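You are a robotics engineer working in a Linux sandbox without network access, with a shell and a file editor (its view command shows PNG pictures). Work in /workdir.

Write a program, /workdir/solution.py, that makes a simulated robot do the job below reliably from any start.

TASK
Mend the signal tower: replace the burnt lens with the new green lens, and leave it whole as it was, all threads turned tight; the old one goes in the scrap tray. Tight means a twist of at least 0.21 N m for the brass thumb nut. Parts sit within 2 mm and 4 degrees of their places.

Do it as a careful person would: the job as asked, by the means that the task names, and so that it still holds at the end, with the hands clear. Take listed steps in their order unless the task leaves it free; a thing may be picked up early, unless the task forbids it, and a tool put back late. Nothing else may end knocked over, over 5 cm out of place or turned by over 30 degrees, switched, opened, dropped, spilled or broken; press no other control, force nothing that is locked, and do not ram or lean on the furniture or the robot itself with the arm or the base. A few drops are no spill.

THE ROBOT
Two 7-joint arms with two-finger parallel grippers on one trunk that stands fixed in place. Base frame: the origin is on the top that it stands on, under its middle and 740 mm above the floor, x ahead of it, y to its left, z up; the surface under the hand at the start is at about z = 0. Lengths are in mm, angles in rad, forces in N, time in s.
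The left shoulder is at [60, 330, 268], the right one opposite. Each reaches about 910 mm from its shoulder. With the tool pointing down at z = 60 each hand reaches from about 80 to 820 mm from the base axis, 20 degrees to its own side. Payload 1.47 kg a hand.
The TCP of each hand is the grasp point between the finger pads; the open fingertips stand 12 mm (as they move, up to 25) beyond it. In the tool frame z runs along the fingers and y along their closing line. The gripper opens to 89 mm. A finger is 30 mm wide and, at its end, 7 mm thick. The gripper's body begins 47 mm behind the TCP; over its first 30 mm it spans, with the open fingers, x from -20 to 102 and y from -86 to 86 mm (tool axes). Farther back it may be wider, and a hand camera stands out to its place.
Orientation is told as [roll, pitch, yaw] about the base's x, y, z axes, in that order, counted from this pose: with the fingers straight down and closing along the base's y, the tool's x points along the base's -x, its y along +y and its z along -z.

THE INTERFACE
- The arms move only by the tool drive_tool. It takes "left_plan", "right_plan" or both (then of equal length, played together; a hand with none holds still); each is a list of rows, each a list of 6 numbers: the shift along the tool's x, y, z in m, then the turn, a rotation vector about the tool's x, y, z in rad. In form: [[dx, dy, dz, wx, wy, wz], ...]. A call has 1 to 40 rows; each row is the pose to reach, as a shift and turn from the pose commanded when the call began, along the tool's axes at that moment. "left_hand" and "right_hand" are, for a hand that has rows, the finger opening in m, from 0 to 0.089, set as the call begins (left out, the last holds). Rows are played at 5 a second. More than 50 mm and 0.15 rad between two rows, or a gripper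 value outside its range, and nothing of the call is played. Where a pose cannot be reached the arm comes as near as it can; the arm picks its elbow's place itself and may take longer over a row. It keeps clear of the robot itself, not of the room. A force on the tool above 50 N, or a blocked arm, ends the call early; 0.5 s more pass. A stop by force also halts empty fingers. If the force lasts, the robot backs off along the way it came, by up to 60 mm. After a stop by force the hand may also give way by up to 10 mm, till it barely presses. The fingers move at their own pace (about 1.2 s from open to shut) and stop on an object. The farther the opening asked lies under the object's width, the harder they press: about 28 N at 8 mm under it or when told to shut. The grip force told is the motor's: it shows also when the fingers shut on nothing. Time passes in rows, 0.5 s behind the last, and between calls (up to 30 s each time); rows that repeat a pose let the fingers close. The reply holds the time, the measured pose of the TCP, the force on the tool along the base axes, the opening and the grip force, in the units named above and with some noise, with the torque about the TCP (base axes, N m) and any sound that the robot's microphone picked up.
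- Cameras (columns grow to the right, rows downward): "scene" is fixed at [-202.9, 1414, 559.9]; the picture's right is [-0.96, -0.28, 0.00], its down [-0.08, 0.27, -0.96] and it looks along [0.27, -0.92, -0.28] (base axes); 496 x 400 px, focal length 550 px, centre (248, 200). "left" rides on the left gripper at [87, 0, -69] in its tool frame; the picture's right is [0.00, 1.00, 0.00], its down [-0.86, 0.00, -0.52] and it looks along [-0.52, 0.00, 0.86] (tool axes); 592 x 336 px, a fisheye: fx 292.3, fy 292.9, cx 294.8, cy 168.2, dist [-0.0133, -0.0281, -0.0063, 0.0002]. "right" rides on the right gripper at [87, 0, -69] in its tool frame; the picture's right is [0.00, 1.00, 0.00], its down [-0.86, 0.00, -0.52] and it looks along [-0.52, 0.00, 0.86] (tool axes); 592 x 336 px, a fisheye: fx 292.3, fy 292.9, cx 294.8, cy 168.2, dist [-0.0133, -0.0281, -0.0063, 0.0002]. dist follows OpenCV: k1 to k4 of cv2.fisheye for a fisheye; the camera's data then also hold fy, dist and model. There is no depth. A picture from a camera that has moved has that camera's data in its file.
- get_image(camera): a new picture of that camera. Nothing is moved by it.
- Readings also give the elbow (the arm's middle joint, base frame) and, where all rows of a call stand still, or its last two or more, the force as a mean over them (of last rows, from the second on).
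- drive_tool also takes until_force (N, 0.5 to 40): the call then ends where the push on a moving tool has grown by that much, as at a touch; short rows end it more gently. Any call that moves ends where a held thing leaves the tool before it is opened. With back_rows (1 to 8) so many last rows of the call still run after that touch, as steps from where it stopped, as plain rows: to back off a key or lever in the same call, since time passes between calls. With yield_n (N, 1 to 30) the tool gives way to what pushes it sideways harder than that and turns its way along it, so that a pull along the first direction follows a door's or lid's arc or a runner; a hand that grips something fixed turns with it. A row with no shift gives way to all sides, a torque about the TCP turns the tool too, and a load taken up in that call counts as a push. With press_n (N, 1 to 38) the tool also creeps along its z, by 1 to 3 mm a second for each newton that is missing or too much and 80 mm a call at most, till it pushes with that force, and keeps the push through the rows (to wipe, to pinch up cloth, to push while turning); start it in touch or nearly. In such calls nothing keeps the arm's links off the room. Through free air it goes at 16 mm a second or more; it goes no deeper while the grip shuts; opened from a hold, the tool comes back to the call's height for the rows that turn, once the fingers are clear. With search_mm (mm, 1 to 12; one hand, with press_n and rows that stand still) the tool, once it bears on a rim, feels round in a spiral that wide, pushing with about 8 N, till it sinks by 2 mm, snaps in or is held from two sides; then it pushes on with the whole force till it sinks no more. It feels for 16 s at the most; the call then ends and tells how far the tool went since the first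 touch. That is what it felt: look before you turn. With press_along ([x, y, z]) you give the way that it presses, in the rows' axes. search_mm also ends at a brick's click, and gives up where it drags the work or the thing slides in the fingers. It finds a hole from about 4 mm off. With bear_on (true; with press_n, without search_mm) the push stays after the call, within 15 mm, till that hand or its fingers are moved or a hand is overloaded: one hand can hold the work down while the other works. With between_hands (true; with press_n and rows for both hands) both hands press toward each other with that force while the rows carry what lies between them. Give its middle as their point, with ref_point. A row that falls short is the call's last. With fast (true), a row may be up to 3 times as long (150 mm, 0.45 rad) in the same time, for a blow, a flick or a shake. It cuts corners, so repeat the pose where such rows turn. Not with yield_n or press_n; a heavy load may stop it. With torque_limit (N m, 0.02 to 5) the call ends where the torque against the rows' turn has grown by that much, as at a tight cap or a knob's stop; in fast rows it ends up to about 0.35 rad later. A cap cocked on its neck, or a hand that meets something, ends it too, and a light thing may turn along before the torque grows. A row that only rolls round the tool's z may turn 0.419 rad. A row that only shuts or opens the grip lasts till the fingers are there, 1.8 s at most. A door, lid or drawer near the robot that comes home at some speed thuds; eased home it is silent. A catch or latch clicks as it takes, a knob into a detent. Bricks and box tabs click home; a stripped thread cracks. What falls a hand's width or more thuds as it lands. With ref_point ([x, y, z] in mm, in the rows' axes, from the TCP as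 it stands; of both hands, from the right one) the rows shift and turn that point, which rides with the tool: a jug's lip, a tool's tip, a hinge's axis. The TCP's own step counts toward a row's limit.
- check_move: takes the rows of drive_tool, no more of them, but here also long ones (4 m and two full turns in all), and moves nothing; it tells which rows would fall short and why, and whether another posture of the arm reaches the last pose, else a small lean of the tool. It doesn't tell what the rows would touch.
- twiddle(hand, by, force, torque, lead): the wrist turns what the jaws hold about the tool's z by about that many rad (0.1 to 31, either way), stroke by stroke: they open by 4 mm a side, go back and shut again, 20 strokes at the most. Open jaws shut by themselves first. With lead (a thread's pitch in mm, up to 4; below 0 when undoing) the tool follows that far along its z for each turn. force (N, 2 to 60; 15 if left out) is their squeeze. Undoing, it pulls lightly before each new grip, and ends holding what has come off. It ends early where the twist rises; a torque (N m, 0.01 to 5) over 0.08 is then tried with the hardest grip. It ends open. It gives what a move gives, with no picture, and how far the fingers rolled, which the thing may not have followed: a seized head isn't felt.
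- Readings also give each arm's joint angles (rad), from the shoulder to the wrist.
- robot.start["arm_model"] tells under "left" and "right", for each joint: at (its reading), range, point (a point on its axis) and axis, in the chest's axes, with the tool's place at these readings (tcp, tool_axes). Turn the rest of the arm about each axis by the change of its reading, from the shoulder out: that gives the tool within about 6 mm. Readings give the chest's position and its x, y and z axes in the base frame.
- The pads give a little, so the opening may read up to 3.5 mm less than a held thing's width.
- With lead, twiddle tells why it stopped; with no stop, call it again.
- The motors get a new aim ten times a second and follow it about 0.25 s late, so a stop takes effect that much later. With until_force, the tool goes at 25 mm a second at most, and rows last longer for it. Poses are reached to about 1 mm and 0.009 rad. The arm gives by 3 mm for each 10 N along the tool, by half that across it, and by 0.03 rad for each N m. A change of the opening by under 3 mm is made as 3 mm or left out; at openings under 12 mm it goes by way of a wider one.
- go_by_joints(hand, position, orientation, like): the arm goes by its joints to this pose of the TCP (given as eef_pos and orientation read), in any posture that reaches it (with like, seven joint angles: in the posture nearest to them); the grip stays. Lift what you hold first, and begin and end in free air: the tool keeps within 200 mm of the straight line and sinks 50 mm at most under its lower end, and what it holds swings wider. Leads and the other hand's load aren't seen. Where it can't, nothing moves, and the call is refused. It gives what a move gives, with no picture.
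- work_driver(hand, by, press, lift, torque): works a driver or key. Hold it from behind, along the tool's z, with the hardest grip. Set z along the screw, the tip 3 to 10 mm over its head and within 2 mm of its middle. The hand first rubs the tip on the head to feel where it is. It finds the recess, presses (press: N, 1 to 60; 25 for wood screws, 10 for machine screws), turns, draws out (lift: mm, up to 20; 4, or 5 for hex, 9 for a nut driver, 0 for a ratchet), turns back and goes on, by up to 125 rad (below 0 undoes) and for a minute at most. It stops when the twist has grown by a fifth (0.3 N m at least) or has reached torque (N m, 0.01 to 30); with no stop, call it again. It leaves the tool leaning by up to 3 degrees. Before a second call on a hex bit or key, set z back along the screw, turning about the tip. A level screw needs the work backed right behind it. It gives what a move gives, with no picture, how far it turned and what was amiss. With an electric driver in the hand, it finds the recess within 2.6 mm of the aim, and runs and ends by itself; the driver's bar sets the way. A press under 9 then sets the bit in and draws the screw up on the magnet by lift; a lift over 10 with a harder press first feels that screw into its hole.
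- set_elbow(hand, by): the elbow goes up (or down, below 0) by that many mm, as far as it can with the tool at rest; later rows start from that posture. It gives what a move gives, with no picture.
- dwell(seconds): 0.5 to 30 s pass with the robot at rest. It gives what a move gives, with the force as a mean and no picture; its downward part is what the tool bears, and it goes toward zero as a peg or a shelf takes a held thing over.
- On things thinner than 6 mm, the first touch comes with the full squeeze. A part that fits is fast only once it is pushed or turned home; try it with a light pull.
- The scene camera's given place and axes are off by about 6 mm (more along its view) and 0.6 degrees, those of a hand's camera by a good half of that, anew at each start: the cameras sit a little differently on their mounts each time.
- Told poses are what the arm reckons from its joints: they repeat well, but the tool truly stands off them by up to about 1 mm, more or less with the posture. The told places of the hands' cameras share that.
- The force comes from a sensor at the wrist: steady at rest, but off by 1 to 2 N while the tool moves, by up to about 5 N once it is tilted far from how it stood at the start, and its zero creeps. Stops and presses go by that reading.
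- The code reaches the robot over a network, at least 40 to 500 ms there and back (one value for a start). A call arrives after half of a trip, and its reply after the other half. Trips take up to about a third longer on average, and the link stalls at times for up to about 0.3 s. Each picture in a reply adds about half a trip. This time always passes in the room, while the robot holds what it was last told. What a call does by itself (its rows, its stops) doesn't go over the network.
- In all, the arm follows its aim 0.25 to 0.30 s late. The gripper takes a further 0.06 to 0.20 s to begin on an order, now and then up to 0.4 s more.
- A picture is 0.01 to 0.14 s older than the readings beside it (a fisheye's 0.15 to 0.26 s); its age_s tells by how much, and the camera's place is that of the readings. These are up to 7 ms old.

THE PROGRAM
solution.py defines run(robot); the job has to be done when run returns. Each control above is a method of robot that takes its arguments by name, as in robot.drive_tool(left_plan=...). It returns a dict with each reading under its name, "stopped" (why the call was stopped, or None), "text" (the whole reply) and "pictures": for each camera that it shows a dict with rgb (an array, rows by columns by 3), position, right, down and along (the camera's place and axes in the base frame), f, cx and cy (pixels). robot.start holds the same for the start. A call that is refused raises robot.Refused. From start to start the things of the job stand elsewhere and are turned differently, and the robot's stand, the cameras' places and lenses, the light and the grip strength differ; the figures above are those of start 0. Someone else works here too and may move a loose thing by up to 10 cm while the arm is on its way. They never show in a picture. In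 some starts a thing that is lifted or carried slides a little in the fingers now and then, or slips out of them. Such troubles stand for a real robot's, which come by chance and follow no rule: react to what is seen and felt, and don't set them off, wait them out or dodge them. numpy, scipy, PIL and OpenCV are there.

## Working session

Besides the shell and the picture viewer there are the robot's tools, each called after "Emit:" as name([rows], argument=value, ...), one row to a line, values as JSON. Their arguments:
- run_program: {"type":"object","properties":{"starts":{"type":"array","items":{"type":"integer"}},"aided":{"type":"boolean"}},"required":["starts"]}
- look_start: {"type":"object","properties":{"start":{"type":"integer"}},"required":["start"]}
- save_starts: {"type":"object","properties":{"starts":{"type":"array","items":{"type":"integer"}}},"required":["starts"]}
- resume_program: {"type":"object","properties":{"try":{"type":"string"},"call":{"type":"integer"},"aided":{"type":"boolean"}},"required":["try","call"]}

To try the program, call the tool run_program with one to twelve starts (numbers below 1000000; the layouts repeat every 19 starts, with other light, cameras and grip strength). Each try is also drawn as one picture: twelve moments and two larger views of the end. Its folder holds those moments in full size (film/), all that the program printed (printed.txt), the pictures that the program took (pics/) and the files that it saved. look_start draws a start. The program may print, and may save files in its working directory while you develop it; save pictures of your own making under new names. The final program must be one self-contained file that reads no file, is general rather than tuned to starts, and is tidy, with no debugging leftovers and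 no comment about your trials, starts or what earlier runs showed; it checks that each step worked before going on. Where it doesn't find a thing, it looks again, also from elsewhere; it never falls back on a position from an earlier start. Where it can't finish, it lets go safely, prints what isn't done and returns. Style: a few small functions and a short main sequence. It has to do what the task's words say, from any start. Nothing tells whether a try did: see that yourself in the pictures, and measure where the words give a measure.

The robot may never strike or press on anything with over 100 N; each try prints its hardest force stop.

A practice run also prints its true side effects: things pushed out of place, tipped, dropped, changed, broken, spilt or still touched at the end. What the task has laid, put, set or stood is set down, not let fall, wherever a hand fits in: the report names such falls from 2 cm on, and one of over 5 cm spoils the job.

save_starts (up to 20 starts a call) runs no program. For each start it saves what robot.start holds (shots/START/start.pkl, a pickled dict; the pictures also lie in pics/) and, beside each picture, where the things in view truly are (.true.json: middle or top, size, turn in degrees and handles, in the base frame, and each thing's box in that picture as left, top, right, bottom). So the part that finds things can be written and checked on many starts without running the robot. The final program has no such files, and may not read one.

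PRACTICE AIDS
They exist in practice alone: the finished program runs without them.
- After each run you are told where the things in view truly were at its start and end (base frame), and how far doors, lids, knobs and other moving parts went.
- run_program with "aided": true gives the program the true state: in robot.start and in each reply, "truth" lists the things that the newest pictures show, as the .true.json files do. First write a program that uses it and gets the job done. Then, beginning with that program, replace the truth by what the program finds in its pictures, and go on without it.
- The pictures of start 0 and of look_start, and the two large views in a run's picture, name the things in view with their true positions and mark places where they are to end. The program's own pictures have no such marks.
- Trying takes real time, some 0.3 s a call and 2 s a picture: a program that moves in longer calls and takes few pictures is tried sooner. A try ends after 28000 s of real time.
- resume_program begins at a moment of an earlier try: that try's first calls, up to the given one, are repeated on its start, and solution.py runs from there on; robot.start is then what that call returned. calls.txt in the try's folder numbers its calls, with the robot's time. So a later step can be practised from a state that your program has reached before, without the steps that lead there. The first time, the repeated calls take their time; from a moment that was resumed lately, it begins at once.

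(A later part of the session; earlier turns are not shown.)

```bash
cd /workdir; ls; ls dev runs; wc -l dev/main.py; sed -n 1,420p dev/main.py
```

```text
dev
pics
runs
shots
solution.py
start0
view
dev:
aided1.py
aided2_body.py
browse.py
colours.py
kin.py
lib0.py
lib1.py
main.py
mont.py
probe_reach.py
show.py
trace.py
vis0.py
vis1.py

runs:
002_start2
003_start0
004_start3
005_start3
006_start3
007_start3
008_start11
009_start19
009_start21
009_start22
009_start23
009_start24
009_start26
009_start28
009_start29
009_start31
009_start33
009_start35
009_start37
010_start21
011_start21
012_start3
013_start3
014_start3
015_start3
016_start38
016_start39
016_start40
016_start42
016_start43
016_start44
017_start44
018_start43
019_start43
020_start45
020_start46
020_start47
020_start48
020_start49
020_start50
020_start51
020_start52
020_start53
020_start54
020_start55
020_start56
021_start46
022_start57
022_start58
023_start57
023_start60
023_start61
023_start62
023_start63
023_start64
023_start66
023_start70
023_start71
023_start72
023_start73
023_start75
798 dev/main.py
"""Mend the signal tower: swap its burnt lens for the green one.

Lengths are in mm and angles in rad, in the base frame. The right hand does the work
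and its camera does the looking. A pose is [x, y, z, yaw, tilt]: the hand leans by
`tilt` toward the direction `yaw`.
"""
import cv2
import numpy as np
from scipy.ndimage import maximum_filter1d
from scipy.spatial.transform import Rotation

UP = np.array([0.0, 0.0, 1.0])
LEAN = 0.52                    # the tilt at which the camera looks straight down
BACKWARD, FORWARD = -0.57, 1.0  # two tilts a quarter turn apart
HUB = [290, -80, 300, -1.5, LEAN]
LOOKOUTS = [[300, -150, 400, -1.2, LEAN], [290, 110, 400, -1.2, LEAN],
            [150, 30, 400, -0.6, LEAN], [200, -130, 400, -0.3, LEAN],
            [330, 260, 400, -2.4, LEAN], [130, 160, 400, -0.3, LEAN]]
SHOULDER = np.array([60.0, -330.0])
MAST_FOOT = [(0, 0, 55, 120), (50, 0, 35, 120)]  # obstacles are (x, y, radius, height)
PILLARS = [(-30, 0, 40, 700), (60, 330, 90, 700), (60, -330, 90, 700)]
STROKE = (-3.4, -0.5)          # the yaws between which the nut is turned
THREAD = 5.5                   # how far the nut runs down from loose to tight
TORQUE = 0.35                  # N m, well over the 0.21 that count as tight
TRAY_FLOOR = 4
YAWS = np.arange(32) * np.pi / 16
TRIES = 8

# Ranges of log(red/green), log(blue/green) and log(brightness), less the table's own.
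COLOURS = {
    'table': ((-0.09, 0.09), (-0.1, 0.11), (-1.2, 1)),
    'black': ((-0.35, 0.15), (0.08, 1), (-9, -0.6)),
    'grey': ((-0.3, 0.05), (0.11, 1), (-1.15, 0.1)),
    'brass': ((-0.1, 0.32), (-9, -0.33), (-9, 9)),
    'burnt': ((-0.03, 0.3), (-0.6, -0.08), (-9, -0.15)),
    'orange': ((0.2, 0.7), (-9, -0.42), (-9, 9)),
    'red': ((0.45, 9), (-0.4, 9), (-9, 9)),
    'green': ((-9, -0.33), (-9, 0.1), (-9, 9)),
}
INDEX = {colour: i for i, colour in enumerate([None, *COLOURS])}
CELL = 5
GRID = np.stack(np.meshgrid(np.arange(-100, 600, CELL), np.arange(-500, 500, CELL),
                            indexing='ij'), -1).astype(float)


class Mishap(Exception):
    """A step went wrong and can be tried again."""


class Stuck(Exception):
    """The job cannot go on."""


class Part:
    """A round part of the tower, and where it is believed to be."""

    def __init__(self, name, colour, profile, seat, tilt, grip):
        self.name, self.colour = name, colour
        self.profile = profile  # corners (radius, height, colour from there on)
        self.seat = seat        # the height of its middle when laid on the tower
        self.tilt, self.grip = tilt, np.array(grip)  # TCP from its middle, at yaw 0
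        self.radius, self.half = np.max([corner[:2] for corner in profile], axis=0)
        self.centre, self.axis = None, UP

    def rest_height(self, axis):
        return self.half * abs(axis[2]) + self.radius * np.hypot(*axis[:2])


def lens(colour, seat):
    profile = [(0, -20, 'black'), (20, -20, 'black'), (20, -16, 'black'), (25, -16, 'black'),
               (25, -14, colour), (25, 20, colour), (20.5, 20, colour), (20.5, 16, 'black'),
               (0, 16, None)]
    # The lean keeps the palm clear of the rod.
    return Part(f'{colour} lens', colour, profile, seat, LEAN, (5.2, 0, 15.1))


def tower_parts():
    """The nut, the cover and the red, orange, burnt and green lenses."""
    nut = [(0, -7.5, 'brass'), (13.8, -7.5, 'brass'), (13.8, 7.5, 'brass'), (0, 7.5, None)]
    cover = [(0, -9, 'grey'), (20, -9, 'grey'), (20, -5, 'grey'), (25, -5, 'grey'),
             (25, 9, 'grey'), (0, 9, None)]
    return [Part('nut', 'brass', nut, 179, 0, (0, 0, 19.5)),
            Part('cover', 'grey', cover, 157, 0, (0, 0, 19.5)),
            lens('red', 132), lens('orange', 96), lens('burnt', 60), lens('green', 60)]


def tool_axes(yaw, tilt):
    return Rotation.from_euler('yz', [tilt, yaw]).as_matrix() @ np.diag([-1.0, 1.0, -1.0])


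def level(heading):
    return np.array([np.cos(heading), np.sin(heading), 0.0])


# ---------------------------------------------------------------- seeing

class View:
    """A picture of the hand's camera: each pixel's ray, and its match (-1 to 1) to each colour."""

    def __init__(self, picture, camera_shift, fingers):
        self.axes = Rotation.from_matrix([picture[k] for k in ('right', 'down', 'along')]).as_matrix()
        self.eye = picture['position'] + camera_shift @ self.axes
        self.focal = np.array([picture['f'], picture['fy']])
        self.middle = np.array([picture['cx'], picture['cy']])
        self.distortion = np.array(picture['dist'], float)
        flat = (np.dstack(np.indices(picture['rgb'].shape[:2])[::-1]) - self.middle) / self.focal
        radius = np.linalg.norm(flat, axis=2, keepdims=True) + 1e-9
        angles = np.linspace(0, 1.4, 400)
        angle = np.interp(radius, self.bend(angles), angles)
        self.rays = np.dstack([flat / radius * np.sin(angle), np.cos(angle)]) @ self.axes
        clear = (angle[..., 0] < 0.97).astype(np.uint8)
        for corners in fingers:
            cv2.fillConvexPoly(clear, cv2.convexHull(self.project(corners).astype(np.int32)), 0)
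        self.clear = clear > 0
        logs = np.log(picture['rgb'].astype(np.float32) + 8)
        self.tone = np.dstack([logs[..., 0] - logs[..., 1], logs[..., 2] - logs[..., 1], logs.max(2)])
        self.match = np.zeros((len(INDEX), *clear.shape), np.float32)

    def bend(self, angle):
        return angle * np.polyval([*self.distortion[::-1], 1], angle ** 2)

    def project(self, points):
        local = (points - self.eye) @ self.axes.T
        radius = np.linalg.norm(local[..., :2], axis=-1, keepdims=True) + 1e-9
        angle = np.minimum(np.arctan2(radius, local[..., 2:]), 1.4)
        return (self.middle + self.focal * local[..., :2] / radius * self.bend(angle)).astype(np.float32)

    def classify(self, table_tone):
        tone = self.tone - table_tone
        for colour, ranges in COLOURS.items():
            low, high = np.float32(ranges).T
            inside = np.minimum(tone - low, high - tone) / np.float32([0.06, 0.06, 0.15])
            self.match[INDEX[colour]] = np.clip(inside.min(2), -1, 1) * self.clear

    def from_above(self, image, z):
        """The image laid out on GRID, as if all in it were at the height z."""
        pixels = self.project(np.dstack([GRID, np.full(GRID.shape[:2], z)]))
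        return cv2.remap(image.astype(np.float32), pixels, None, cv2.INTER_LINEAR)


def colour_maps(views, colour, z):
    return np.array([view.from_above(view.match[INDEX[colour]].clip(0), z) for view in views])


def paint(profile, centre, axis, eye, rays):
    """The index of the colour that each ray would show of a round body; 0 where it misses."""
    offset = eye - centre
    height, climb = offset @ axis, rays @ axis
    a, b, c = 1 - climb ** 2, rays @ offset - height * climb, offset @ offset - height ** 2
    nearest, shown = np.full(len(rays), np.inf), np.zeros(len(rays), int)
    with np.errstate(all='ignore'):
        for (r0, z0, colour), (r1, z1, _) in zip(profile, profile[1:]):
            if z0 == z1:
                reach = (z0 - height) / climb
                square = np.abs((a * reach + 2 * b) * reach + c)
                hit = (square - r0 ** 2) * (square - r1 ** 2) <= 0
            else:
                reach = (-b - np.sign(z1 - z0) * np.sqrt(b * b - a * (c - r0 ** 2))) / a
                hit = (height + reach * climb - z0) * (height + reach * climb - z1) <= 0
            hit &= (reach < nearest) & (colour is not None)
            nearest[hit], shown[hit] = reach[hit], INDEX[colour]
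    return shown


def fit(views, profile, starts, shifts=np.eye(3)[:2], turns=(), samples=6000):
    """Moves a body from each (centre, axis) till it matches the views best.

    Returns the best one's quality (up to 1), centre and axis."""
    size = max(np.hypot(r, z) for r, z, _ in profile) + 14
    patches = []
    for view in views:
        toward = starts[0][0] - view.eye
        distance = np.linalg.norm(toward)
        near = view.clear & (view.rays @ toward > distance * np.cos(size / distance))
        chosen = np.random.default_rng(0).permutation(np.flatnonzero(near))[:samples]
        patches.append((view.eye, view.rays.reshape(-1, 3)[chosen],
                        view.match.reshape(len(INDEX), -1)[:, chosen]))

    def judge(centre, axis):
        sums = areas = 0
        for eye, rays, match in patches:
            shown = paint(profile, centre, axis, eye, rays)
            sums = sums + np.bincount(shown, match[shown, np.arange(len(shown))], len(INDEX))[1:]
            areas = areas + np.bincount(shown, None, len(INDEX))[1:]
        large = areas > max(30, 0.06 * areas.sum())
        return sums.sum(), (sums[large] / areas[large]).mean() if large.any() else 0, centre, axis

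    def climb(best):
        step = 4.0
        while step > 0.1:
            before = best[0]
            for shift, turn in [(s, 0 * UP) for s in shifts] + [(0 * UP, t / 25) for t in turns]:
                for way in (step, -step):
                    axis = best[3] + way * np.cross(turn, best[3])
                    trial = judge(best[2] + way * shift, axis / np.linalg.norm(axis))
                    if trial[0] > best[0]:
                        best = trial
                        break
            step /= 1 if best[0] > before else 2
        return best

    return max((climb(judge(*start)) for start in starts), key=lambda result: result[0])[1:]


def blobs(plan, allowed, count):
    """The places of the strongest part-sized blobs in a map."""
    strength = (cv2.GaussianBlur(plan, (0, 0), 2.8) - cv2.GaussianBlur(plan, (0, 0), 7)) * allowed
    peaks = (strength == cv2.dilate(strength, np.ones((9, 9)))) & (strength > 0.03)
    return GRID[peaks][np.argsort(-strength[peaks])[:count]]


def identify(views, part, xy):
    """Fits a part near xy standing, upside down or lying; returns quality, centre and axis."""
    axes = [UP] + [level(heading) for heading in np.arange(8) * np.pi / 4]
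    if part.colour != 'brass':
        axes.append(-UP)
    starts = [(np.r_[xy, part.rest_height(axis)], axis) for axis in axes]
    return fit(views, part.profile, starts, turns=[UP], samples=2500)


def bulky(mask, width):
    disc = cv2.getStructuringElement(cv2.MORPH_ELLIPSE, (width // CELL | 1,) * 2)
    return cv2.morphologyEx(mask.astype(np.uint8), cv2.MORPH_OPEN, disc) > 0


def distance_to(xy):
    return np.linalg.norm(GRID - xy[:2], axis=2)


# ---------------------------------------------------------------- moving

def wrist_bearing(pose):
    """The direction and distance of the wrist from the arm's base."""
    offset = pose[:2] + 247 * np.sin(pose[4]) * level(pose[3])[:2] - SHOULDER
    return np.arctan2(offset[1], offset[0]), np.linalg.norm(offset)


def unwound(pose):
    """The pose with its yaw counted as the last joint turns; its stop lies at the wrist's bearing."""
    pose = np.array(pose, float)
    bearing = wrist_bearing(pose)[0]
    pose[3] = bearing - (bearing - pose[3]) % (2 * np.pi)
    return pose


def between(start, end, step):
    change = np.subtract(end, start)
    count = max(1, np.linalg.norm(change[:3]) / step, np.linalg.norm(change[3:]) / 0.12)
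    return np.linspace(start, end, int(np.ceil(count)) + 1)[1:]


class Hand:
    """The right hand and its camera."""

    def __init__(self, robot):
        self.robot = robot
        self.load = None      # the held part's middle and axis, in the tool frame
        self.width = 0        # the finger gap on that part
        self.camera_shift = np.zeros(3)
        self.table_tone = None
        self.note(robot.start)

    def note(self, reply, aim=None):
        """Keeps track of the commanded pose: `aim`, drawn toward the measured one."""
        self.reply, self.gap = reply, reply['right_finger_gap']
        self.tcp = np.array(reply['right_eef_pos'], float)
        self.axes = Rotation.from_euler('xyz', reply['right_orientation']).as_matrix() @ tool_axes(0, 0)
        if aim is None:
            _, tilt, yaw = reply['right_orientation']
            self.pose, self.aim = unwound([*self.tcp, yaw, tilt]), (self.tcp, self.axes)
        else:
            mean = Rotation.from_matrix([self.axes, tool_axes(*aim[3:])]).mean().as_matrix()
            self.pose, self.aim = np.array(aim, float), ((self.tcp + aim[:3]) / 2, mean)
        if self.load is not None and ('left the tool' in (reply['stopped'] or '') or self.gap < self.width - 5):
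            self.load = None
            raise Mishap('it slipped out of the fingers')

    def rows(self, poses):
        position, axes = self.aim
        return [[*((pose[:3] - position) @ axes / 1000),
                 *Rotation.from_matrix(axes.T @ tool_axes(*pose[3:])).as_rotvec()] for pose in poses]

    def can_follow(self, *poses):
        path = np.vstack([between(a, b, 30) for a, b in zip([self.pose, *poses], poses)])
        some = path[np.linspace(0, len(path) - 1, min(len(path), 40)).round().astype(int)]
        try:
            return 'every row' in self.robot.check_move(right_plan=self.rows(some))['text']
        except self.robot.Refused:
            return False

    def move(self, *poses, step=30, touch=None):
        """Goes through the poses. With `touch` (N), it stops at a touch and tells whether it did."""
        path = np.vstack([between(a, b, step) for a, b in zip([self.pose, *poses], poses)])
        guard = {'until_force': touch} if touch else {}
        for stretch in np.array_split(path, np.ceil(len(path) / (40 if touch else 24))):
            reply = self.robot.drive_tool(right_plan=self.rows(stretch), **guard)
            short = np.linalg.norm(reply['right_eef_pos'] - stretch[-1, :3]) > 6
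            self.note(reply, None if reply['stopped'] or short else stretch[-1])
            if touch and reply['stopped']:
                return True
            if reply['stopped'] or short:
                raise Mishap(reply['stopped'] or 'the arm fell short')
        return False

    def at_height(self, z):
        return np.r_[self.pose[:2], z, self.pose[3:]]

    def jump(self, pose):
        """Goes by the joints into the usual posture for this pose."""
        bearing = wrist_bearing(np.array(pose))[0]
        like = [bearing, 0, 0, 1.7, 0, 1.4, (bearing - pose[3]) % (2 * np.pi) - np.pi]
        self.note(self.robot.go_by_joints(hand='right', position=pose[:3],
                                          orientation=[0, pose[4], pose[3]], like=like))

    def set_fingers(self, opening):
        self.load = None
        self.note(self.robot.drive_tool(right_plan=[[0] * 6], right_hand=opening / 1000), self.pose)

    def grip(self, part, width):
        self.set_fingers(max(width - 12, 0))
        if abs(self.gap - width) > 4.5:
            raise Mishap('the fingers did not close on it')
        self.load, self.width = np.array([part.centre - self.tcp, part.axis]) @ self.axes, self.gap
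        part.centre = None

    def release(self, part):
        offset, part.axis = self.load @ self.axes.T
        part.centre = self.tcp + offset
        self.set_fingers(self.width + 18)

    def feel_for_hole(self):
        self.note(self.robot.drive_tool(right_plan=[[0] * 6] * 3, press_n=8, search_mm=5,
                                        press_along=list(-UP @ self.axes)))

    def look(self):
        self.note(self.robot.dwell(seconds=0.5), self.pose)
        fingers = [self.tcp + np.array([(x, side * (self.gap / 2 + y), z) for x in (-17, 17) for y, z in
                                        ((-1, 27), (10, 27), (-1, -30), (40, -30))]) @ self.axes.T
                   for side in (1, -1)]
        view = View(self.robot.get_image(camera='right')['pictures']['right'], self.camera_shift, fingers)
        if self.table_tone is None:
            ahead = (distance_to(np.array([300, -150])) < 200) & (view.from_above(view.clear, 0) == 1)
            self.table_tone = np.median(view.from_above(view.tone, 0)[ahead], axis=0)
        view.classify(self.table_tone)
        return view

    def spheres(self, pose, opening):
        """Centres and radii of spheres that cover the hand and its load at this pose."""
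        side = [(8, 4, 15, 8), (-8, 4, 15, 8), (0, 9, -8, 16), (0, 23, -45, 24)]
        spheres = [(x, s * (opening / 2 + y), z, r) for x, y, z, r in side for s in (1, -1)]
        spheres += [(0, 0, -100, 50), (-45, 0, -105, 25), (88, 0, -82, 22), (0, 0, -170, 45), (0, 0, -240, 60)]
        spheres = np.array(spheres + ([] if self.load is None else [(*self.load[0], 30)]))
        return pose[:3] + spheres[:, :3] @ tool_axes(*pose[3:]).T, spheres[:, 3:]


def park_left_arm(robot):
    """Takes the left arm out of the right one's way."""
    side = np.sign(robot.start['left_joint angles'][6])
    robot.go_by_joints(hand='left', position=[380, 520, 450], orientation=[0, 0, -1.0 if side > 0 else 1.4],
                       like=[1.0, -0.3, -1.4, 1.6, 0, 1.6, 1.9 * side])


# ---------------------------------------------------------------- the bench

class Bench:
    """What is known of the table, and safe ways for the hand over it."""

    def __init__(self, hand):
        self.hand, self.parts = hand, tower_parts()
        self.tower = self.tray = None
        self.bare = self.tall = np.zeros(GRID.shape[:2], bool)
        self.tray_rim = np.zeros((0, 2))
        self.usual_rise = {}  # by seat: how high its part looked before it was taken off

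    def on_rod(self, part):
        return part.centre[2] > 45 and np.linalg.norm(part.centre[:2] - self.tower) < 4

    def in_tray(self, xy):
        return len(self.tray_rim) > 0 and cv2.pointPolygonTest(np.float32(self.tray_rim), tuple(xy[:2]), False) > 0

    def obstacles(self, but=None, tower=True):
        things = [(*xy, 10, 270) for xy in GRID[::3, ::3][self.tall[::3, ::3]]] + MAST_FOOT
        things += [(*xy, 5, 36) for xy in self.tray_rim]
        things += [(*p.centre[:2], p.radius + 2, p.centre[2] + p.rest_height(p.axis)) for p in self.parts
                   if p is not but and p.centre is not None and not self.on_rod(p)]
        return np.array(things + ([(*self.tower, 30, 181)] if tower and self.tower is not None else []))

    def offsets(self, pose, opening, things):
        """How far each of the hand's spheres is beside and above each thing, and their radii."""
        centres, radii = self.hand.spheres(pose, opening)
        beside = np.linalg.norm(centres[:, None, :2] - things[:, :2], axis=2) - things[:, 2]
        return beside, centres[:, 2:] - things[:, 3], radii

    def clearance(self, pose, opening, things):
        beside, above, radii = self.offsets(pose, opening, things)
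        return (np.hypot(beside.clip(0), above.clip(0)) - radii).min()

    def route(self, goal, but=None):
        """Straight up, then across to above the goal, as low as passes over everything."""
        line = np.vstack([self.hand.pose, between(self.hand.pose, goal, 25)])
        things, floor = self.obstacles(but), []
        for pose in line:
            beside, above, radii = self.offsets(pose, self.hand.gap, things)
            floor.append((pose[2] + 12 + radii - above)[beside < radii + 12].max(initial=100))
        floor = np.maximum(maximum_filter1d(floor, 3), line[:, 2])
        line[:, 2] = np.minimum(np.maximum.accumulate(floor), np.maximum.accumulate(floor[::-1])[::-1])
        return line

    def go_above(self, goals, but=None):
        """Goes to above the first of the goals that the arm can get down to; returns its index."""
        for detour in (False, True):
            if detour:
                way = self.route(np.array(HUB), but)
                if self.hand.can_follow(*way):
                    self.hand.move(*way)
                else:
                    self.hand.move(self.hand.at_height(max(self.hand.pose[2], 330)))
                    self.hand.jump(HUB)
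            for index, goal in enumerate(goals):
                way = self.route(np.array(goal), but)
```

```bash
cd /workdir; sed -n 420,900p dev/main.py; cat dev/trace.py; cat /tmp/off.py
```

```text
                way = self.route(np.array(goal), but)
                if self.hand.can_follow(*way, goal):
                    self.hand.move(*way)
                    return index
        raise Mishap('the arm cannot reach it')

    def rank(self, choices, opening, things):
        """Of (pose, cost, ...) choices, those with room for the hand, the best first."""
        ranked = []
        for pose, cost, *rest in choices:
            pose = unwound(pose)
            bearing, span = wrist_bearing(pose)
            room = self.clearance(pose, opening, np.vstack([things, PILLARS]))
            if room > 0 and span > 200 and 0.3 < bearing - pose[3] < 2 * np.pi - 0.3:
                cost += 2 * abs(pose[3] + 1) + 0.2 * max(0, 260 - span) - min(room, 25)
                ranked.append((cost, pose, *rest))
        return [choice[1:] for choice in sorted(ranked, key=lambda choice: choice[0])[:12]]

    def views_from(self, poses):
        """A view from the first of these poses that the hand gets to; an empty list if there is none."""
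        try:
            self.go_above([unwound(pose) for pose in poses])
        except Mishap:
            return []
        return [self.hand.look()]


# ---------------------------------------------------------------- finding things

def tower_top(bench):
    """The profile of the tight nut, the cover and the top lens, and the height it is counted from."""
    nut, cover, top_lens = bench.parts[:3]
    origin = nut.seat - THREAD
    return origin, nut.profile + [(r, z + part.seat - origin, colour)
                                  for part in (cover, top_lens) for r, z, colour in part.profile]


def find_tower(bench, views):
    height, profile = tower_top(bench)
    places = blobs(colour_maps(views, 'brass', height).mean(0), 1, 4)
    fits = [fit(views, profile, [(np.r_[xy, height], UP)]) for xy in places]
    quality, centre, _ = max(fits, key=lambda f: f[0], default=(0, None, None))
    if quality > 0.2:
        bench.tower = centre[:2]


def find_tray(bench, views):
    seen = sum(view.from_above(view.clear, 25) for view in views)
    red = (colour_maps(views, 'red', 25).sum(0) > 0.5 * seen + 0.01).astype(np.uint8)
    for outline in cv2.findContours(red, cv2.RETR_EXTERNAL, cv2.CHAIN_APPROX_NONE)[0]:
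        box = cv2.minAreaRect(np.float32(GRID[outline[:, 0, 1], outline[:, 0, 0]]))
        if 90 < min(box[1]) and max(box[1]) < 160 and cv2.contourArea(outline) * CELL ** 2 > 0.7 * np.prod(box[1]):
            corners = cv2.boxPoints(box)
            bench.tray = np.array(box[0])
            bench.tray_rim = np.linspace(corners, np.roll(corners, -1, 0), 12, False, axis=1).reshape(-1, 2)


def survey(bench):
    """Looks over the table: for the tower, the tray, the bare top and the tall things on it."""
    views = []
    for lookout in LOOKOUTS:
        views += bench.views_from([lookout])
        if len(views) >= 4:
            if bench.tower is None:
                find_tower(bench, views)
            find_tray(bench, views)
            if bench.tower is not None and bench.tray is not None:
                break
    else:
        raise Stuck('the tower or the tray was not found')
    seen = np.max([view.from_above(view.clear, 0) for view in views], axis=0) == 1
    bench.bare = colour_maps(views, 'table', 0).max(0) > 0.3
    bench.tall = (bulky(seen & ~bench.bare, 70) & (GRID[..., 0] > 140) & (GRID[..., 1] > -400)
                  & (distance_to(bench.tower) > 75) & (distance_to(bench.tray) > 105))
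    return views


def calibrate(bench):
    """Looks at the tower's top from all round: that gives its axis and the camera's true place."""
    height, profile = tower_top(bench)
    expected, equations, sightings = np.r_[bench.tower, height], [], []
    for yaw, tilt in ((-0.4, LEAN), (-1.9, LEAN), (-3.4, LEAN), (-3.4, 0), (-1.9, 0), (-0.4, 0)):
        for view in bench.views_from([[*bench.tower, 230, y, tilt] for y in (yaw, 0.6 * yaw - 0.7)]):
            ray = (expected - view.eye) / np.linalg.norm(expected - view.eye)
            shifts = [view.axes[0], np.cross(ray, view.axes[0]), 3 * ray]
            quality, centre, _ = fit([view], profile, [(expected, UP)], shifts, samples=12000)
            if quality > 0.35:
                equations.append(np.c_[np.eye(3)[:, :2], -view.axes.T])
                sightings.append(centre - height * UP)
    if len(sightings) < 4:
        raise Stuck('the top of the tower could not be made out')
    solution = np.linalg.lstsq(np.vstack(equations), np.concatenate(sightings), rcond=None)[0]
    bench.tower, bench.hand.camera_shift = solution[:2], solution[2:]
    for part in bench.parts[:5]:
        part.centre = np.r_[bench.tower, part.seat]


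def candidates(bench, part, views):
    """The places on the table where these views seem to show the part, the likeliest first."""
    allowed = ~bench.tall & (distance_to(bench.tower) > 35) & (distance_to(0 * UP) > 55)
    for other in bench.parts:
        if other.centre is not None:
            allowed &= distance_to(other.centre) > 25
    fits = [identify([view], part, xy) for view, plan in zip(views, colour_maps(views, part.colour, part.half))
            for xy in blobs(plan, allowed, 3)]
    places = []
    for quality, centre, _ in sorted(fits, key=lambda f: -f[0]):
        if quality > 0.25 and all(np.linalg.norm(centre[:2] - xy) > 20 for xy in places):
            places.append(centre[:2])
    return places[:4]


def study(bench, part, xy):
    """Looks closely at a place from two sides; tells whether the part is there."""
    views = [view for yaws in ((-0.4, 0.3, -1.2), (-3.2, -2.6, -3.9))
             for view in bench.views_from([[*xy, 130, yaw, 0] for yaw in yaws])]
    quality, centre, axis = identify(views, part, xy) if views else (0, None, None)
    if quality < 0.4:
        return False
    if bench.in_tray(centre):
        _, centre, axis = fit(views, part.profile, [(centre + TRAY_FLOOR * UP, axis)], turns=[UP])
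    part.centre, part.axis = centre, axis
    return True


def rise_on_rod(bench, part, height):
    """How far above this height the part looks on the rod; None where it isn't on it."""
    start = (np.r_[bench.tower, height], UP)
    quality, centre, _ = fit([bench.hand.look()], part.profile, [start], [UP])
    return centre[2] - height if quality > 0.25 else None


def locate(bench, part):
    """Looks for a part: on the rod if the hand is there, then all over the table."""
    hand, part.centre = bench.hand, None
    last = hand.pose[:2]
    if np.linalg.norm(last - bench.tower) < 40 and part.seat in bench.usual_rise:
        bench.go_above([[*bench.tower, 230, -0.8, part.tilt]])
        rise = rise_on_rod(bench, part, part.seat)
        if rise is not None and rise > -10:
            part.centre, part.axis = np.r_[bench.tower, part.seat + rise * (rise > 8)], UP
            return
    if any(study(bench, part, xy) for xy in candidates(bench, part, survey(bench))):
        return
    for lookout in [[*last, 300, -1.2, LEAN]] + LOOKOUTS[4:]:
        if any(study(bench, part, xy) for xy in candidates(bench, part, bench.views_from([lookout]))):
            return
    raise Stuck(f'the {part.name} was not found')


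def confirm(bench, part):
    """Looks at a part from just above it, and returns how far off it was believed."""
    quality, centre, axis = fit([bench.hand.look()], part.profile, [(part.centre, part.axis)], turns=[UP])
    if quality < 0.35:
        raise Mishap('it is not where it was')
    error = np.linalg.norm(centre - part.centre)
    part.centre, part.axis = centre, axis
    return error


# ---------------------------------------------------------------- handling parts

def turning_grip(part, tilt):
    """The tool-frame middle of a part that lies flat with the fingers' lowest corner on its axis."""
    across = 23 * np.sin(tilt) - 15 * np.sign(tilt) * np.cos(tilt)
    above = 1 + part.half / 5 + 23 * np.cos(tilt) + 15 * abs(np.sin(tilt)) - part.half
    return -np.array([across, 0, above]) @ tool_axes(0, tilt)


def grasps(part):
    """Ways to take the part: (pose, cost, its middle in the tool frame, width, tilt to set it down at).

    A part that lies or is upside down is turned by a quarter, or else first carried to where there is room."""
    width, usual = 2 * part.radius, -part.grip @ tool_axes(0, part.tilt)
    if part.axis[2] > 0.7:
        ways = [(yaw, part.tilt, 0, usual, width, part.tilt) for yaw in YAWS]
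    elif part.axis[2] < -0.7:
        ways = [(yaw, BACKWARD, 0, turning_grip(part, BACKWARD), width, FORWARD) for yaw in YAWS]
        ways += [(yaw, part.tilt, 30, usual, width, part.tilt) for yaw in YAWS]
    else:
        heading, deep = np.arctan2(part.axis[1], part.axis[0]), np.array([0, 0, 15.0])
        ways = [(heading + np.pi, BACKWARD, 0, turning_grip(part, FORWARD), width, FORWARD),
                (heading, FORWARD, 0, turning_grip(part, BACKWARD), width, BACKWARD)]
        ways += [(heading + k * np.pi / 2, 0, 30, deep, 2 * part.half if k % 2 else width, 0) for k in range(4)]
    return [([*(part.centre - tool_axes(yaw, tilt) @ middle), yaw, tilt], cost, middle, width, end)
            for yaw, tilt, cost, middle, width, end in ways]


def pick(bench, part):
    """Takes the part off the rod or the table; returns the tilt at which to set it down."""
    hand, on_rod = bench.hand, bench.on_rod(part)
    for _ in range(3):
        ways = bench.rank(grasps(part), 2 * part.radius + 16, bench.obstacles(part, not on_rod))
        pose, middle, width, end_tilt = ways[bench.go_above([way[0] for way in ways], part)]
        hand.set_fingers(width + 16)
        if on_rod:
            break
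        hand.move(pose + [0, 0, 60, 0, 0])
        if confirm(bench, part) < 8:
            pose[:3] = part.centre - tool_axes(*pose[3:]) @ middle
            break
    else:
        raise Mishap('it keeps moving')
    hand.move(np.r_[pose[:2], hand.pose[2], pose[3:]])
    if hand.move(pose, step=5, touch=6) and hand.pose[2] > pose[2] + 3:
        raise Mishap('the fingers met something')
    if on_rod and part.seat not in bench.usual_rise:
        bench.usual_rise[part.seat] = rise_on_rod(bench, part, part.seat) or 0
    hand.grip(part, width)
    if on_rod and hand.move(hand.at_height(225), step=5, touch=15):
        hand.release(part)
        raise Mishap('it sticks on the rod')
    return end_tilt


def carry(bench, centres, tilt, onto_rod=False):
    """Brings the held part above one of these places; returns the pose that sets it there."""
    hand = bench.hand
    choices = [([*(centre - tool_axes(yaw, tilt) @ hand.load[0]), yaw, tilt], 3 * rank)
               for rank, centre in enumerate(centres) for yaw in YAWS]
    poses = [way[0] for way in bench.rank(choices, hand.width + 18, bench.obstacles(tower=not onto_rod))]
    return poses[bench.go_above(poses)]


def set_down(bench, part, places, tilt, floor=0):
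    hand = bench.hand
    height = floor + part.rest_height(tool_axes(0, tilt) @ hand.load[1])
    pose = carry(bench, [np.r_[xy, height] for xy in places], tilt)
    hand.move(pose + [0, 0, 60, 0, 0])
    hand.move(pose - [0, 0, 8, 0, 0], step=3, touch=4)
    if hand.pose[2] > pose[2] + 27:
        raise Mishap('something lies in its place')
    hand.release(part)
    x, y, z = part.axis
    part.centre[2], part.axis = height, UP * np.sign(z) if abs(z) > 0.7 else level(np.arctan2(y, x))
    hand.move(hand.at_height(pose[2] + 60))
    confirm(bench, part)


def set_aside(bench, part, tilt):
    """Sets the held part down on the bare table near the tower, with room for the hand around it."""
    things = np.vstack([bench.obstacles(), PILLARS])
    places = GRID[::3, ::3][(bulky(bench.bare, 80) & (abs(GRID[..., 0] - 290) < 130))[::3, ::3]]
    room = np.linalg.norm(places[:, None] - things[:, :2], axis=2) - things[:, 2]
    spare = (room - np.where(things[:, 3] > 60, 105, 55)).min(1)
    wanted = 5 if (tool_axes(0, tilt) @ bench.hand.load[1])[2] > 0.7 and tilt == part.tilt else 70
    cost = np.linalg.norm(places - bench.tower, axis=1) + 20 * (wanted - spare).clip(0)
    set_down(bench, part, places[np.argsort(cost)[:12:3]], tilt)


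def scrap(bench, part, tilt):
    set_down(bench, part, [bench.tray], tilt, TRAY_FLOOR)
    view = bench.hand.look()
    around = (distance_to(part.centre) < 42) & (view.from_above(view.clear, TRAY_FLOOR) == 1)
    if colour_maps([view], 'table', TRAY_FLOOR)[0][around].mean() > 0.1:
        raise Mishap('the tray is no longer there')


def mount(bench, part, tilt):
    """Threads the held part onto the rod and lowers it till it rests."""
    hand, seat = bench.hand, np.r_[bench.tower, part.seat]
    pose = carry(bench, [seat], tilt, onto_rod=True)
    for _ in range(3):
        hand.move(hand.at_height(pose[2] - 3), step=3, touch=4)
        rest = hand.pose[2]
        if rest < pose[2] + 2:
            break
        hand.feel_for_hole()
        if hand.pose[2] > rest - 1.5:
            break
    if hand.pose[2] > pose[2] + 20:
        raise Mishap('it did not go onto the rod')
    hand.release(part)
    part.centre, part.axis = seat, UP
    hand.move(np.r_[pose[:2], hand.pose[2], pose[3:]], pose, step=5)
    rise = rise_on_rod(bench, part, part.seat)
    if rise is None or rise > bench.usual_rise[part.seat] + 3:
        raise Mishap('it does not sit on its seat')


def move_part(bench, part, deliver):
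    """Takes a part from wherever and however it lies, stands it up and delivers it."""
    hand, in_doubt = bench.hand, False
    for _ in range(TRIES):
        try:
            if in_doubt and hand.load is not None:
                set_aside(bench, part, hand.pose[4])
            if hand.load is None and (in_doubt or part.centre is None):
                hand.set_fingers(max(hand.gap, 66))
                locate(bench, part)
            in_doubt = False
            tilt = pick(bench, part) if hand.load is None else part.tilt
            if tilt == part.tilt and (tool_axes(0, tilt) @ hand.load[1])[2] > 0.7:
                return deliver(bench, part, tilt)
            set_aside(bench, part, tilt)
        except Mishap as mishap:
            print(f'The {part.name}: {mishap}; trying again.')
            in_doubt = True
    raise Stuck(f'the {part.name} could not be moved')


# ---------------------------------------------------------------- the nut

def stroke(bench, height, way, **limit):
    """Turns the nut by one stroke of the wrist (way 1 tightens, -1 undoes); returns the turns made."""
    hand = bench.hand
    start, end = STROKE[::-way]
    hand.move(np.r_[bench.tower, height, start, 0])
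    hand.note(hand.robot.twiddle(hand='right', by=way * abs(end - start), force=30, lead=way, **limit))
    return abs(hand.pose[3] - start) / (2 * np.pi)


def unscrew(bench, nut):
    """Undoes the nut till a light pull lifts it; it is then in the hand."""
    hand, tight_height, turns = bench.hand, nut.seat - THREAD + nut.grip[2], 0
    bench.go_above([[*bench.tower, tight_height, STROKE[0], 0]])
    hand.set_fingers(44)
    if hand.move(hand.at_height(tight_height), step=5, touch=6):
        raise Stuck('the fingers did not get round the nut')
    bench.usual_rise[nut.seat] = rise_on_rod(bench, nut, nut.seat - THREAD) or 0
    for _ in range(30):
        turns += stroke(bench, tight_height + min(turns, THREAD), -1)
        if turns > THREAD:
            hand.move(np.r_[bench.tower, tight_height + THREAD, hand.pose[3], 0])
            hand.grip(nut, 2 * nut.radius)
            if not hand.move(hand.at_height(hand.pose[2] + 8), step=1, touch=8):
                return
            hand.release(nut)
    raise Stuck('the nut did not come off')


def tighten(bench, nut):
    """Runs the nut down till two strokes in a row meet the torque, and checks its height."""
    hand, tight_height, turns, firm = bench.hand, nut.seat - THREAD + nut.grip[2], 0, 0
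    for _ in range(30):
        turns += stroke(bench, tight_height + max(THREAD - turns, 0), 1, torque=TORQUE)
        firm = firm + 1 if 'torque asked' in hand.reply['text'] or 'too hard' in hand.reply['text'] else 0
        if firm == 2:
            break
    else:
        raise Stuck('the nut did not get tight')
    hand.set_fingers(44)
    hand.move(np.r_[bench.tower, tight_height, hand.pose[3], 0])
    rise = rise_on_rod(bench, nut, nut.seat - THREAD)
    if rise is None or rise > bench.usual_rise[nut.seat] + 2.5:
        raise Stuck('the nut is tight but stands too high')


def withdraw(hand):
    """Sets down what is still held, and takes the hand away."""
    try:
        if hand.load is not None:
            hand.move(hand.at_height(15), step=4, touch=4)
        hand.set_fingers(max(hand.gap, 66))
        hand.move(hand.at_height(max(hand.pose[2], 330)))
    except Mishap as mishap:
        print(f'The hand may not be clear: {mishap}')


def run(robot):
    bench = Bench(Hand(robot))
    nut, cover, red, orange, burnt, green = bench.parts
    try:
        park_left_arm(robot)
        bench.hand.jump(LOOKOUTS[0])
        survey(bench)
        calibrate(bench)
        locate(bench, green)
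        unscrew(bench, nut)
        for part in (nut, cover, red, orange):
            move_part(bench, part, set_aside)
        move_part(bench, burnt, scrap)
        for part in (green, orange, red, cover, nut):
            move_part(bench, part, mount)
        tighten(bench, nut)
        print('The tower is mended.')
    except (Stuck, Mishap, robot.Refused) as trouble:
        print(f'The tower is not mended: {trouble}')
    withdraw(bench.hand)


# ---- practice tracing
import pickle as _pk, sys as _sys, traceback as _tb, time as _time
np.set_printoptions(suppress=True,precision=2,linewidth=220)
_LOG=None; _PICS=[]; _TRUTH={}; _B=[]
_NAME={'nut':'brass thumb nut','cover':'grey tower cover'}
def _log(*a): _LOG.write(' '.join(map(str,a))+'\n'); _LOG.flush()
class _Spy:
    def __init__(s,r): s._r=r; s.start=r.start; s.Refused=r.Refused; s.n=0; s.stops=''; s.last=r.start
    def __getattr__(s,name):
        f=getattr(s._r,name)
        def call(**kw):
            s.n+=1
            try: o=f(**kw)
            except s.Refused as e: _log('#%d'%s.n,name,'REFUSED',e); raise
            for t in o.get('truth',[]):
                if 'centre' in t: _TRUTH[t['name']]=t
            if name=='get_image':
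                _PICS.append((o['pictures']['right'],{t['name']:t for t in o.get('truth',[])},_B[0].hand.tcp,_B[0].hand.axes,_B[0].hand.gap)); _log('#%d'%s.n,'pic',len(_PICS)-1)
            elif name=='check_move':
                if 'every row' not in o['text']: _log('#%d'%s.n,'CHECK',len(kw['right_plan']),o['text'][:260].replace('\n',' '))
            elif name!='dwell':
                k={a:(len(b) if 'plan' in a else np.round(b,3) if not isinstance(b,str) else b) for a,b in kw.items() if a not in('hand','like','press_along')}
                _log('#%d'%s.n,name[:5],*['%s=%s'%(a.replace('right_',''),b) for a,b in k.items()],'|',np.array(o['right_eef_pos']),np.array(o['right_orientation']),'F',o['right_wrist_force'],'gap',o['right_finger_gap'],'q',np.round(o['right_joint angles'],1),'t',o['time_s'])
                for l in o['text'].split('\n'):
                    if l.startswith('stops so far'):
                        if l!=s.stops: _log('     |',l)
                        s.stops=l
                    elif not l.startswith(('time_s','left_','right_','chest','head pan')) and 'joints allow' not in l: _log('     |',l[:300].replace('the force on the tool changed by as much as was asked','TOUCH'))
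            return o
        return call
def _wrap(name,after=None):
    f=globals()[name]
    def g(*a,**k):
        part=next((x for x in a if isinstance(x,Part)),None)
        if after is None: _log('==',name,part.name if part else '')
        try: r=f(*a,**k)
        except (Mishap,Stuck) as e: _log('EVENT',name,part.name if part else '',e); raise
        if after: after(a[0],part,r)
        return r
    globals()[name]=g
def _err(p):
    t=_TRUTH.get(_NAME.get(p.name,p.name))
    return '' if t is None or p.centre is None else 'err %s tilt %s'%(p.centre-t['centre'],t['tilt'])
_fit=fit; _Q=[0]
def fit(*a,**k):
    r=_fit(*a,**k); _Q[0]=round(float(r[0]),2); return r
for _n in('pick','set_aside','scrap','mount','locate','unscrew','tighten','survey','withdraw'): _wrap(_n)
_wrap('confirm',lambda b,p,r:_log('SEE confirm',p.name,p.centre,p.axis,'moved %.1f'%r,'q',_Q[0],_err(p)))
_wrap('study',lambda b,p,r:_log('SEE study',p.name,r,p.centre,p.axis,'q',_Q[0],_err(p)))
_wrap('candidates',lambda b,p,r:_log('SEE cand',p.name,[c.round() for c in r]))
_wrap('rise_on_rod',lambda b,p,r:_log('SEE rod',p.name,r and round(r,1),'was',round(b.usual_rise.get(p.seat,99),1),'q',_Q[0],_TRUTH.get(_NAME.get(p.name,p.name),{}).get('centre')))
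_wrap('calibrate',lambda b,p,r:_log('SEE cal',b.tower,b.hand.camera_shift))
_wrap('find_tray',lambda b,p,r:_log('SEE tray',r,b.tray,_TRUTH.get('scrap tray',{}).get('centre')))
_run=run; _Bench=Bench
class Bench(_Bench):
    def __init__(s,h): _Bench.__init__(s,h); _B.append(s)
def run(robot):
    global _LOG
    _LOG=open('log.txt','w')
    try: globals().get('probe',_run)(_Spy(robot))
    except Exception: _log('EVENT crash',_tb.format_exc()); print(_tb.format_exc()[-600:])
    finally:
        _pk.dump(_PICS,open('pics.pkl','wb'))
        b=_B[0]; _pk.dump(dict(shift=b.hand.camera_shift,tone=b.hand.table_tone,tower=b.tower,tray=b.tray,rim=b.tray_rim,bare=b.bare,tall=b.tall,rise=b.usual_rise,parts=[(p.centre,p.axis) for p in b.parts]),open('bench.pkl','wb'))
import sys,time,pickle,glob; sys.path.insert(0,'dev')
from main import *
np.set_printoptions(suppress=True,precision=2,linewidth=220)
class FH:
    camera_shift=np.zeros(3); table_tone=None; load=None
def mk(h,rec):
    pic,tr,p,R,gap=rec
    class Rb:
        def dwell(s,**k): pass
        def get_image(s,**k): return {'pictures':{'right':pic}}
    h.robot=Rb(); h.note=lambda *a:None; h.pose=None; h.tcp,h.axes,h.gap=p,R,gap
    return Hand.look(h)
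if __name__=='__main__':
  for f in sorted(glob.glob('runs/0[12][60]_*/pics.pkl')):
    P=pickle.load(open(f,'rb')); h=FH(); b=Bench(h); t0=time.time(); V=[mk(h,P[i]) for i in range(3)]; K={}
    for i in range(3): K.update(P[i][1])
    a=find_tower(b,V); c=find_tray(b,V)
    seen = np.max([view.from_above(view.clear, 0) for view in V], axis=0) == 1
    b.bare = colour_maps(V, 'table', 0).max(0) > 0.3
    b.tall = (bulky(seen & ~b.bare, 70) & (GRID[..., 0] > 140) & (GRID[..., 1] > -400)& (distance_to(b.tower) > 75) & (distance_to(b.tray) > 105))
    t1=time.time(); g=b.parts[5]; F=sorted([x for v in V for x in candidates(b,g,v)],key=lambda f:-f[0])
    print(f[5:16],a,c,b.tower-K['red lens']['centre'][:2],b.tray-K['scrap tray']['centre'][:2],np.linalg.norm(b.tray_rim[[0,12]]-b.tray_rim[[12,24]],axis=1),[(round(float(q),2),round(np.linalg.norm(c-K['green lens']['centre'])),round(a[2])) for q,c,a in F],round(t1-t0,1),round(time.time()-t1,1))
```

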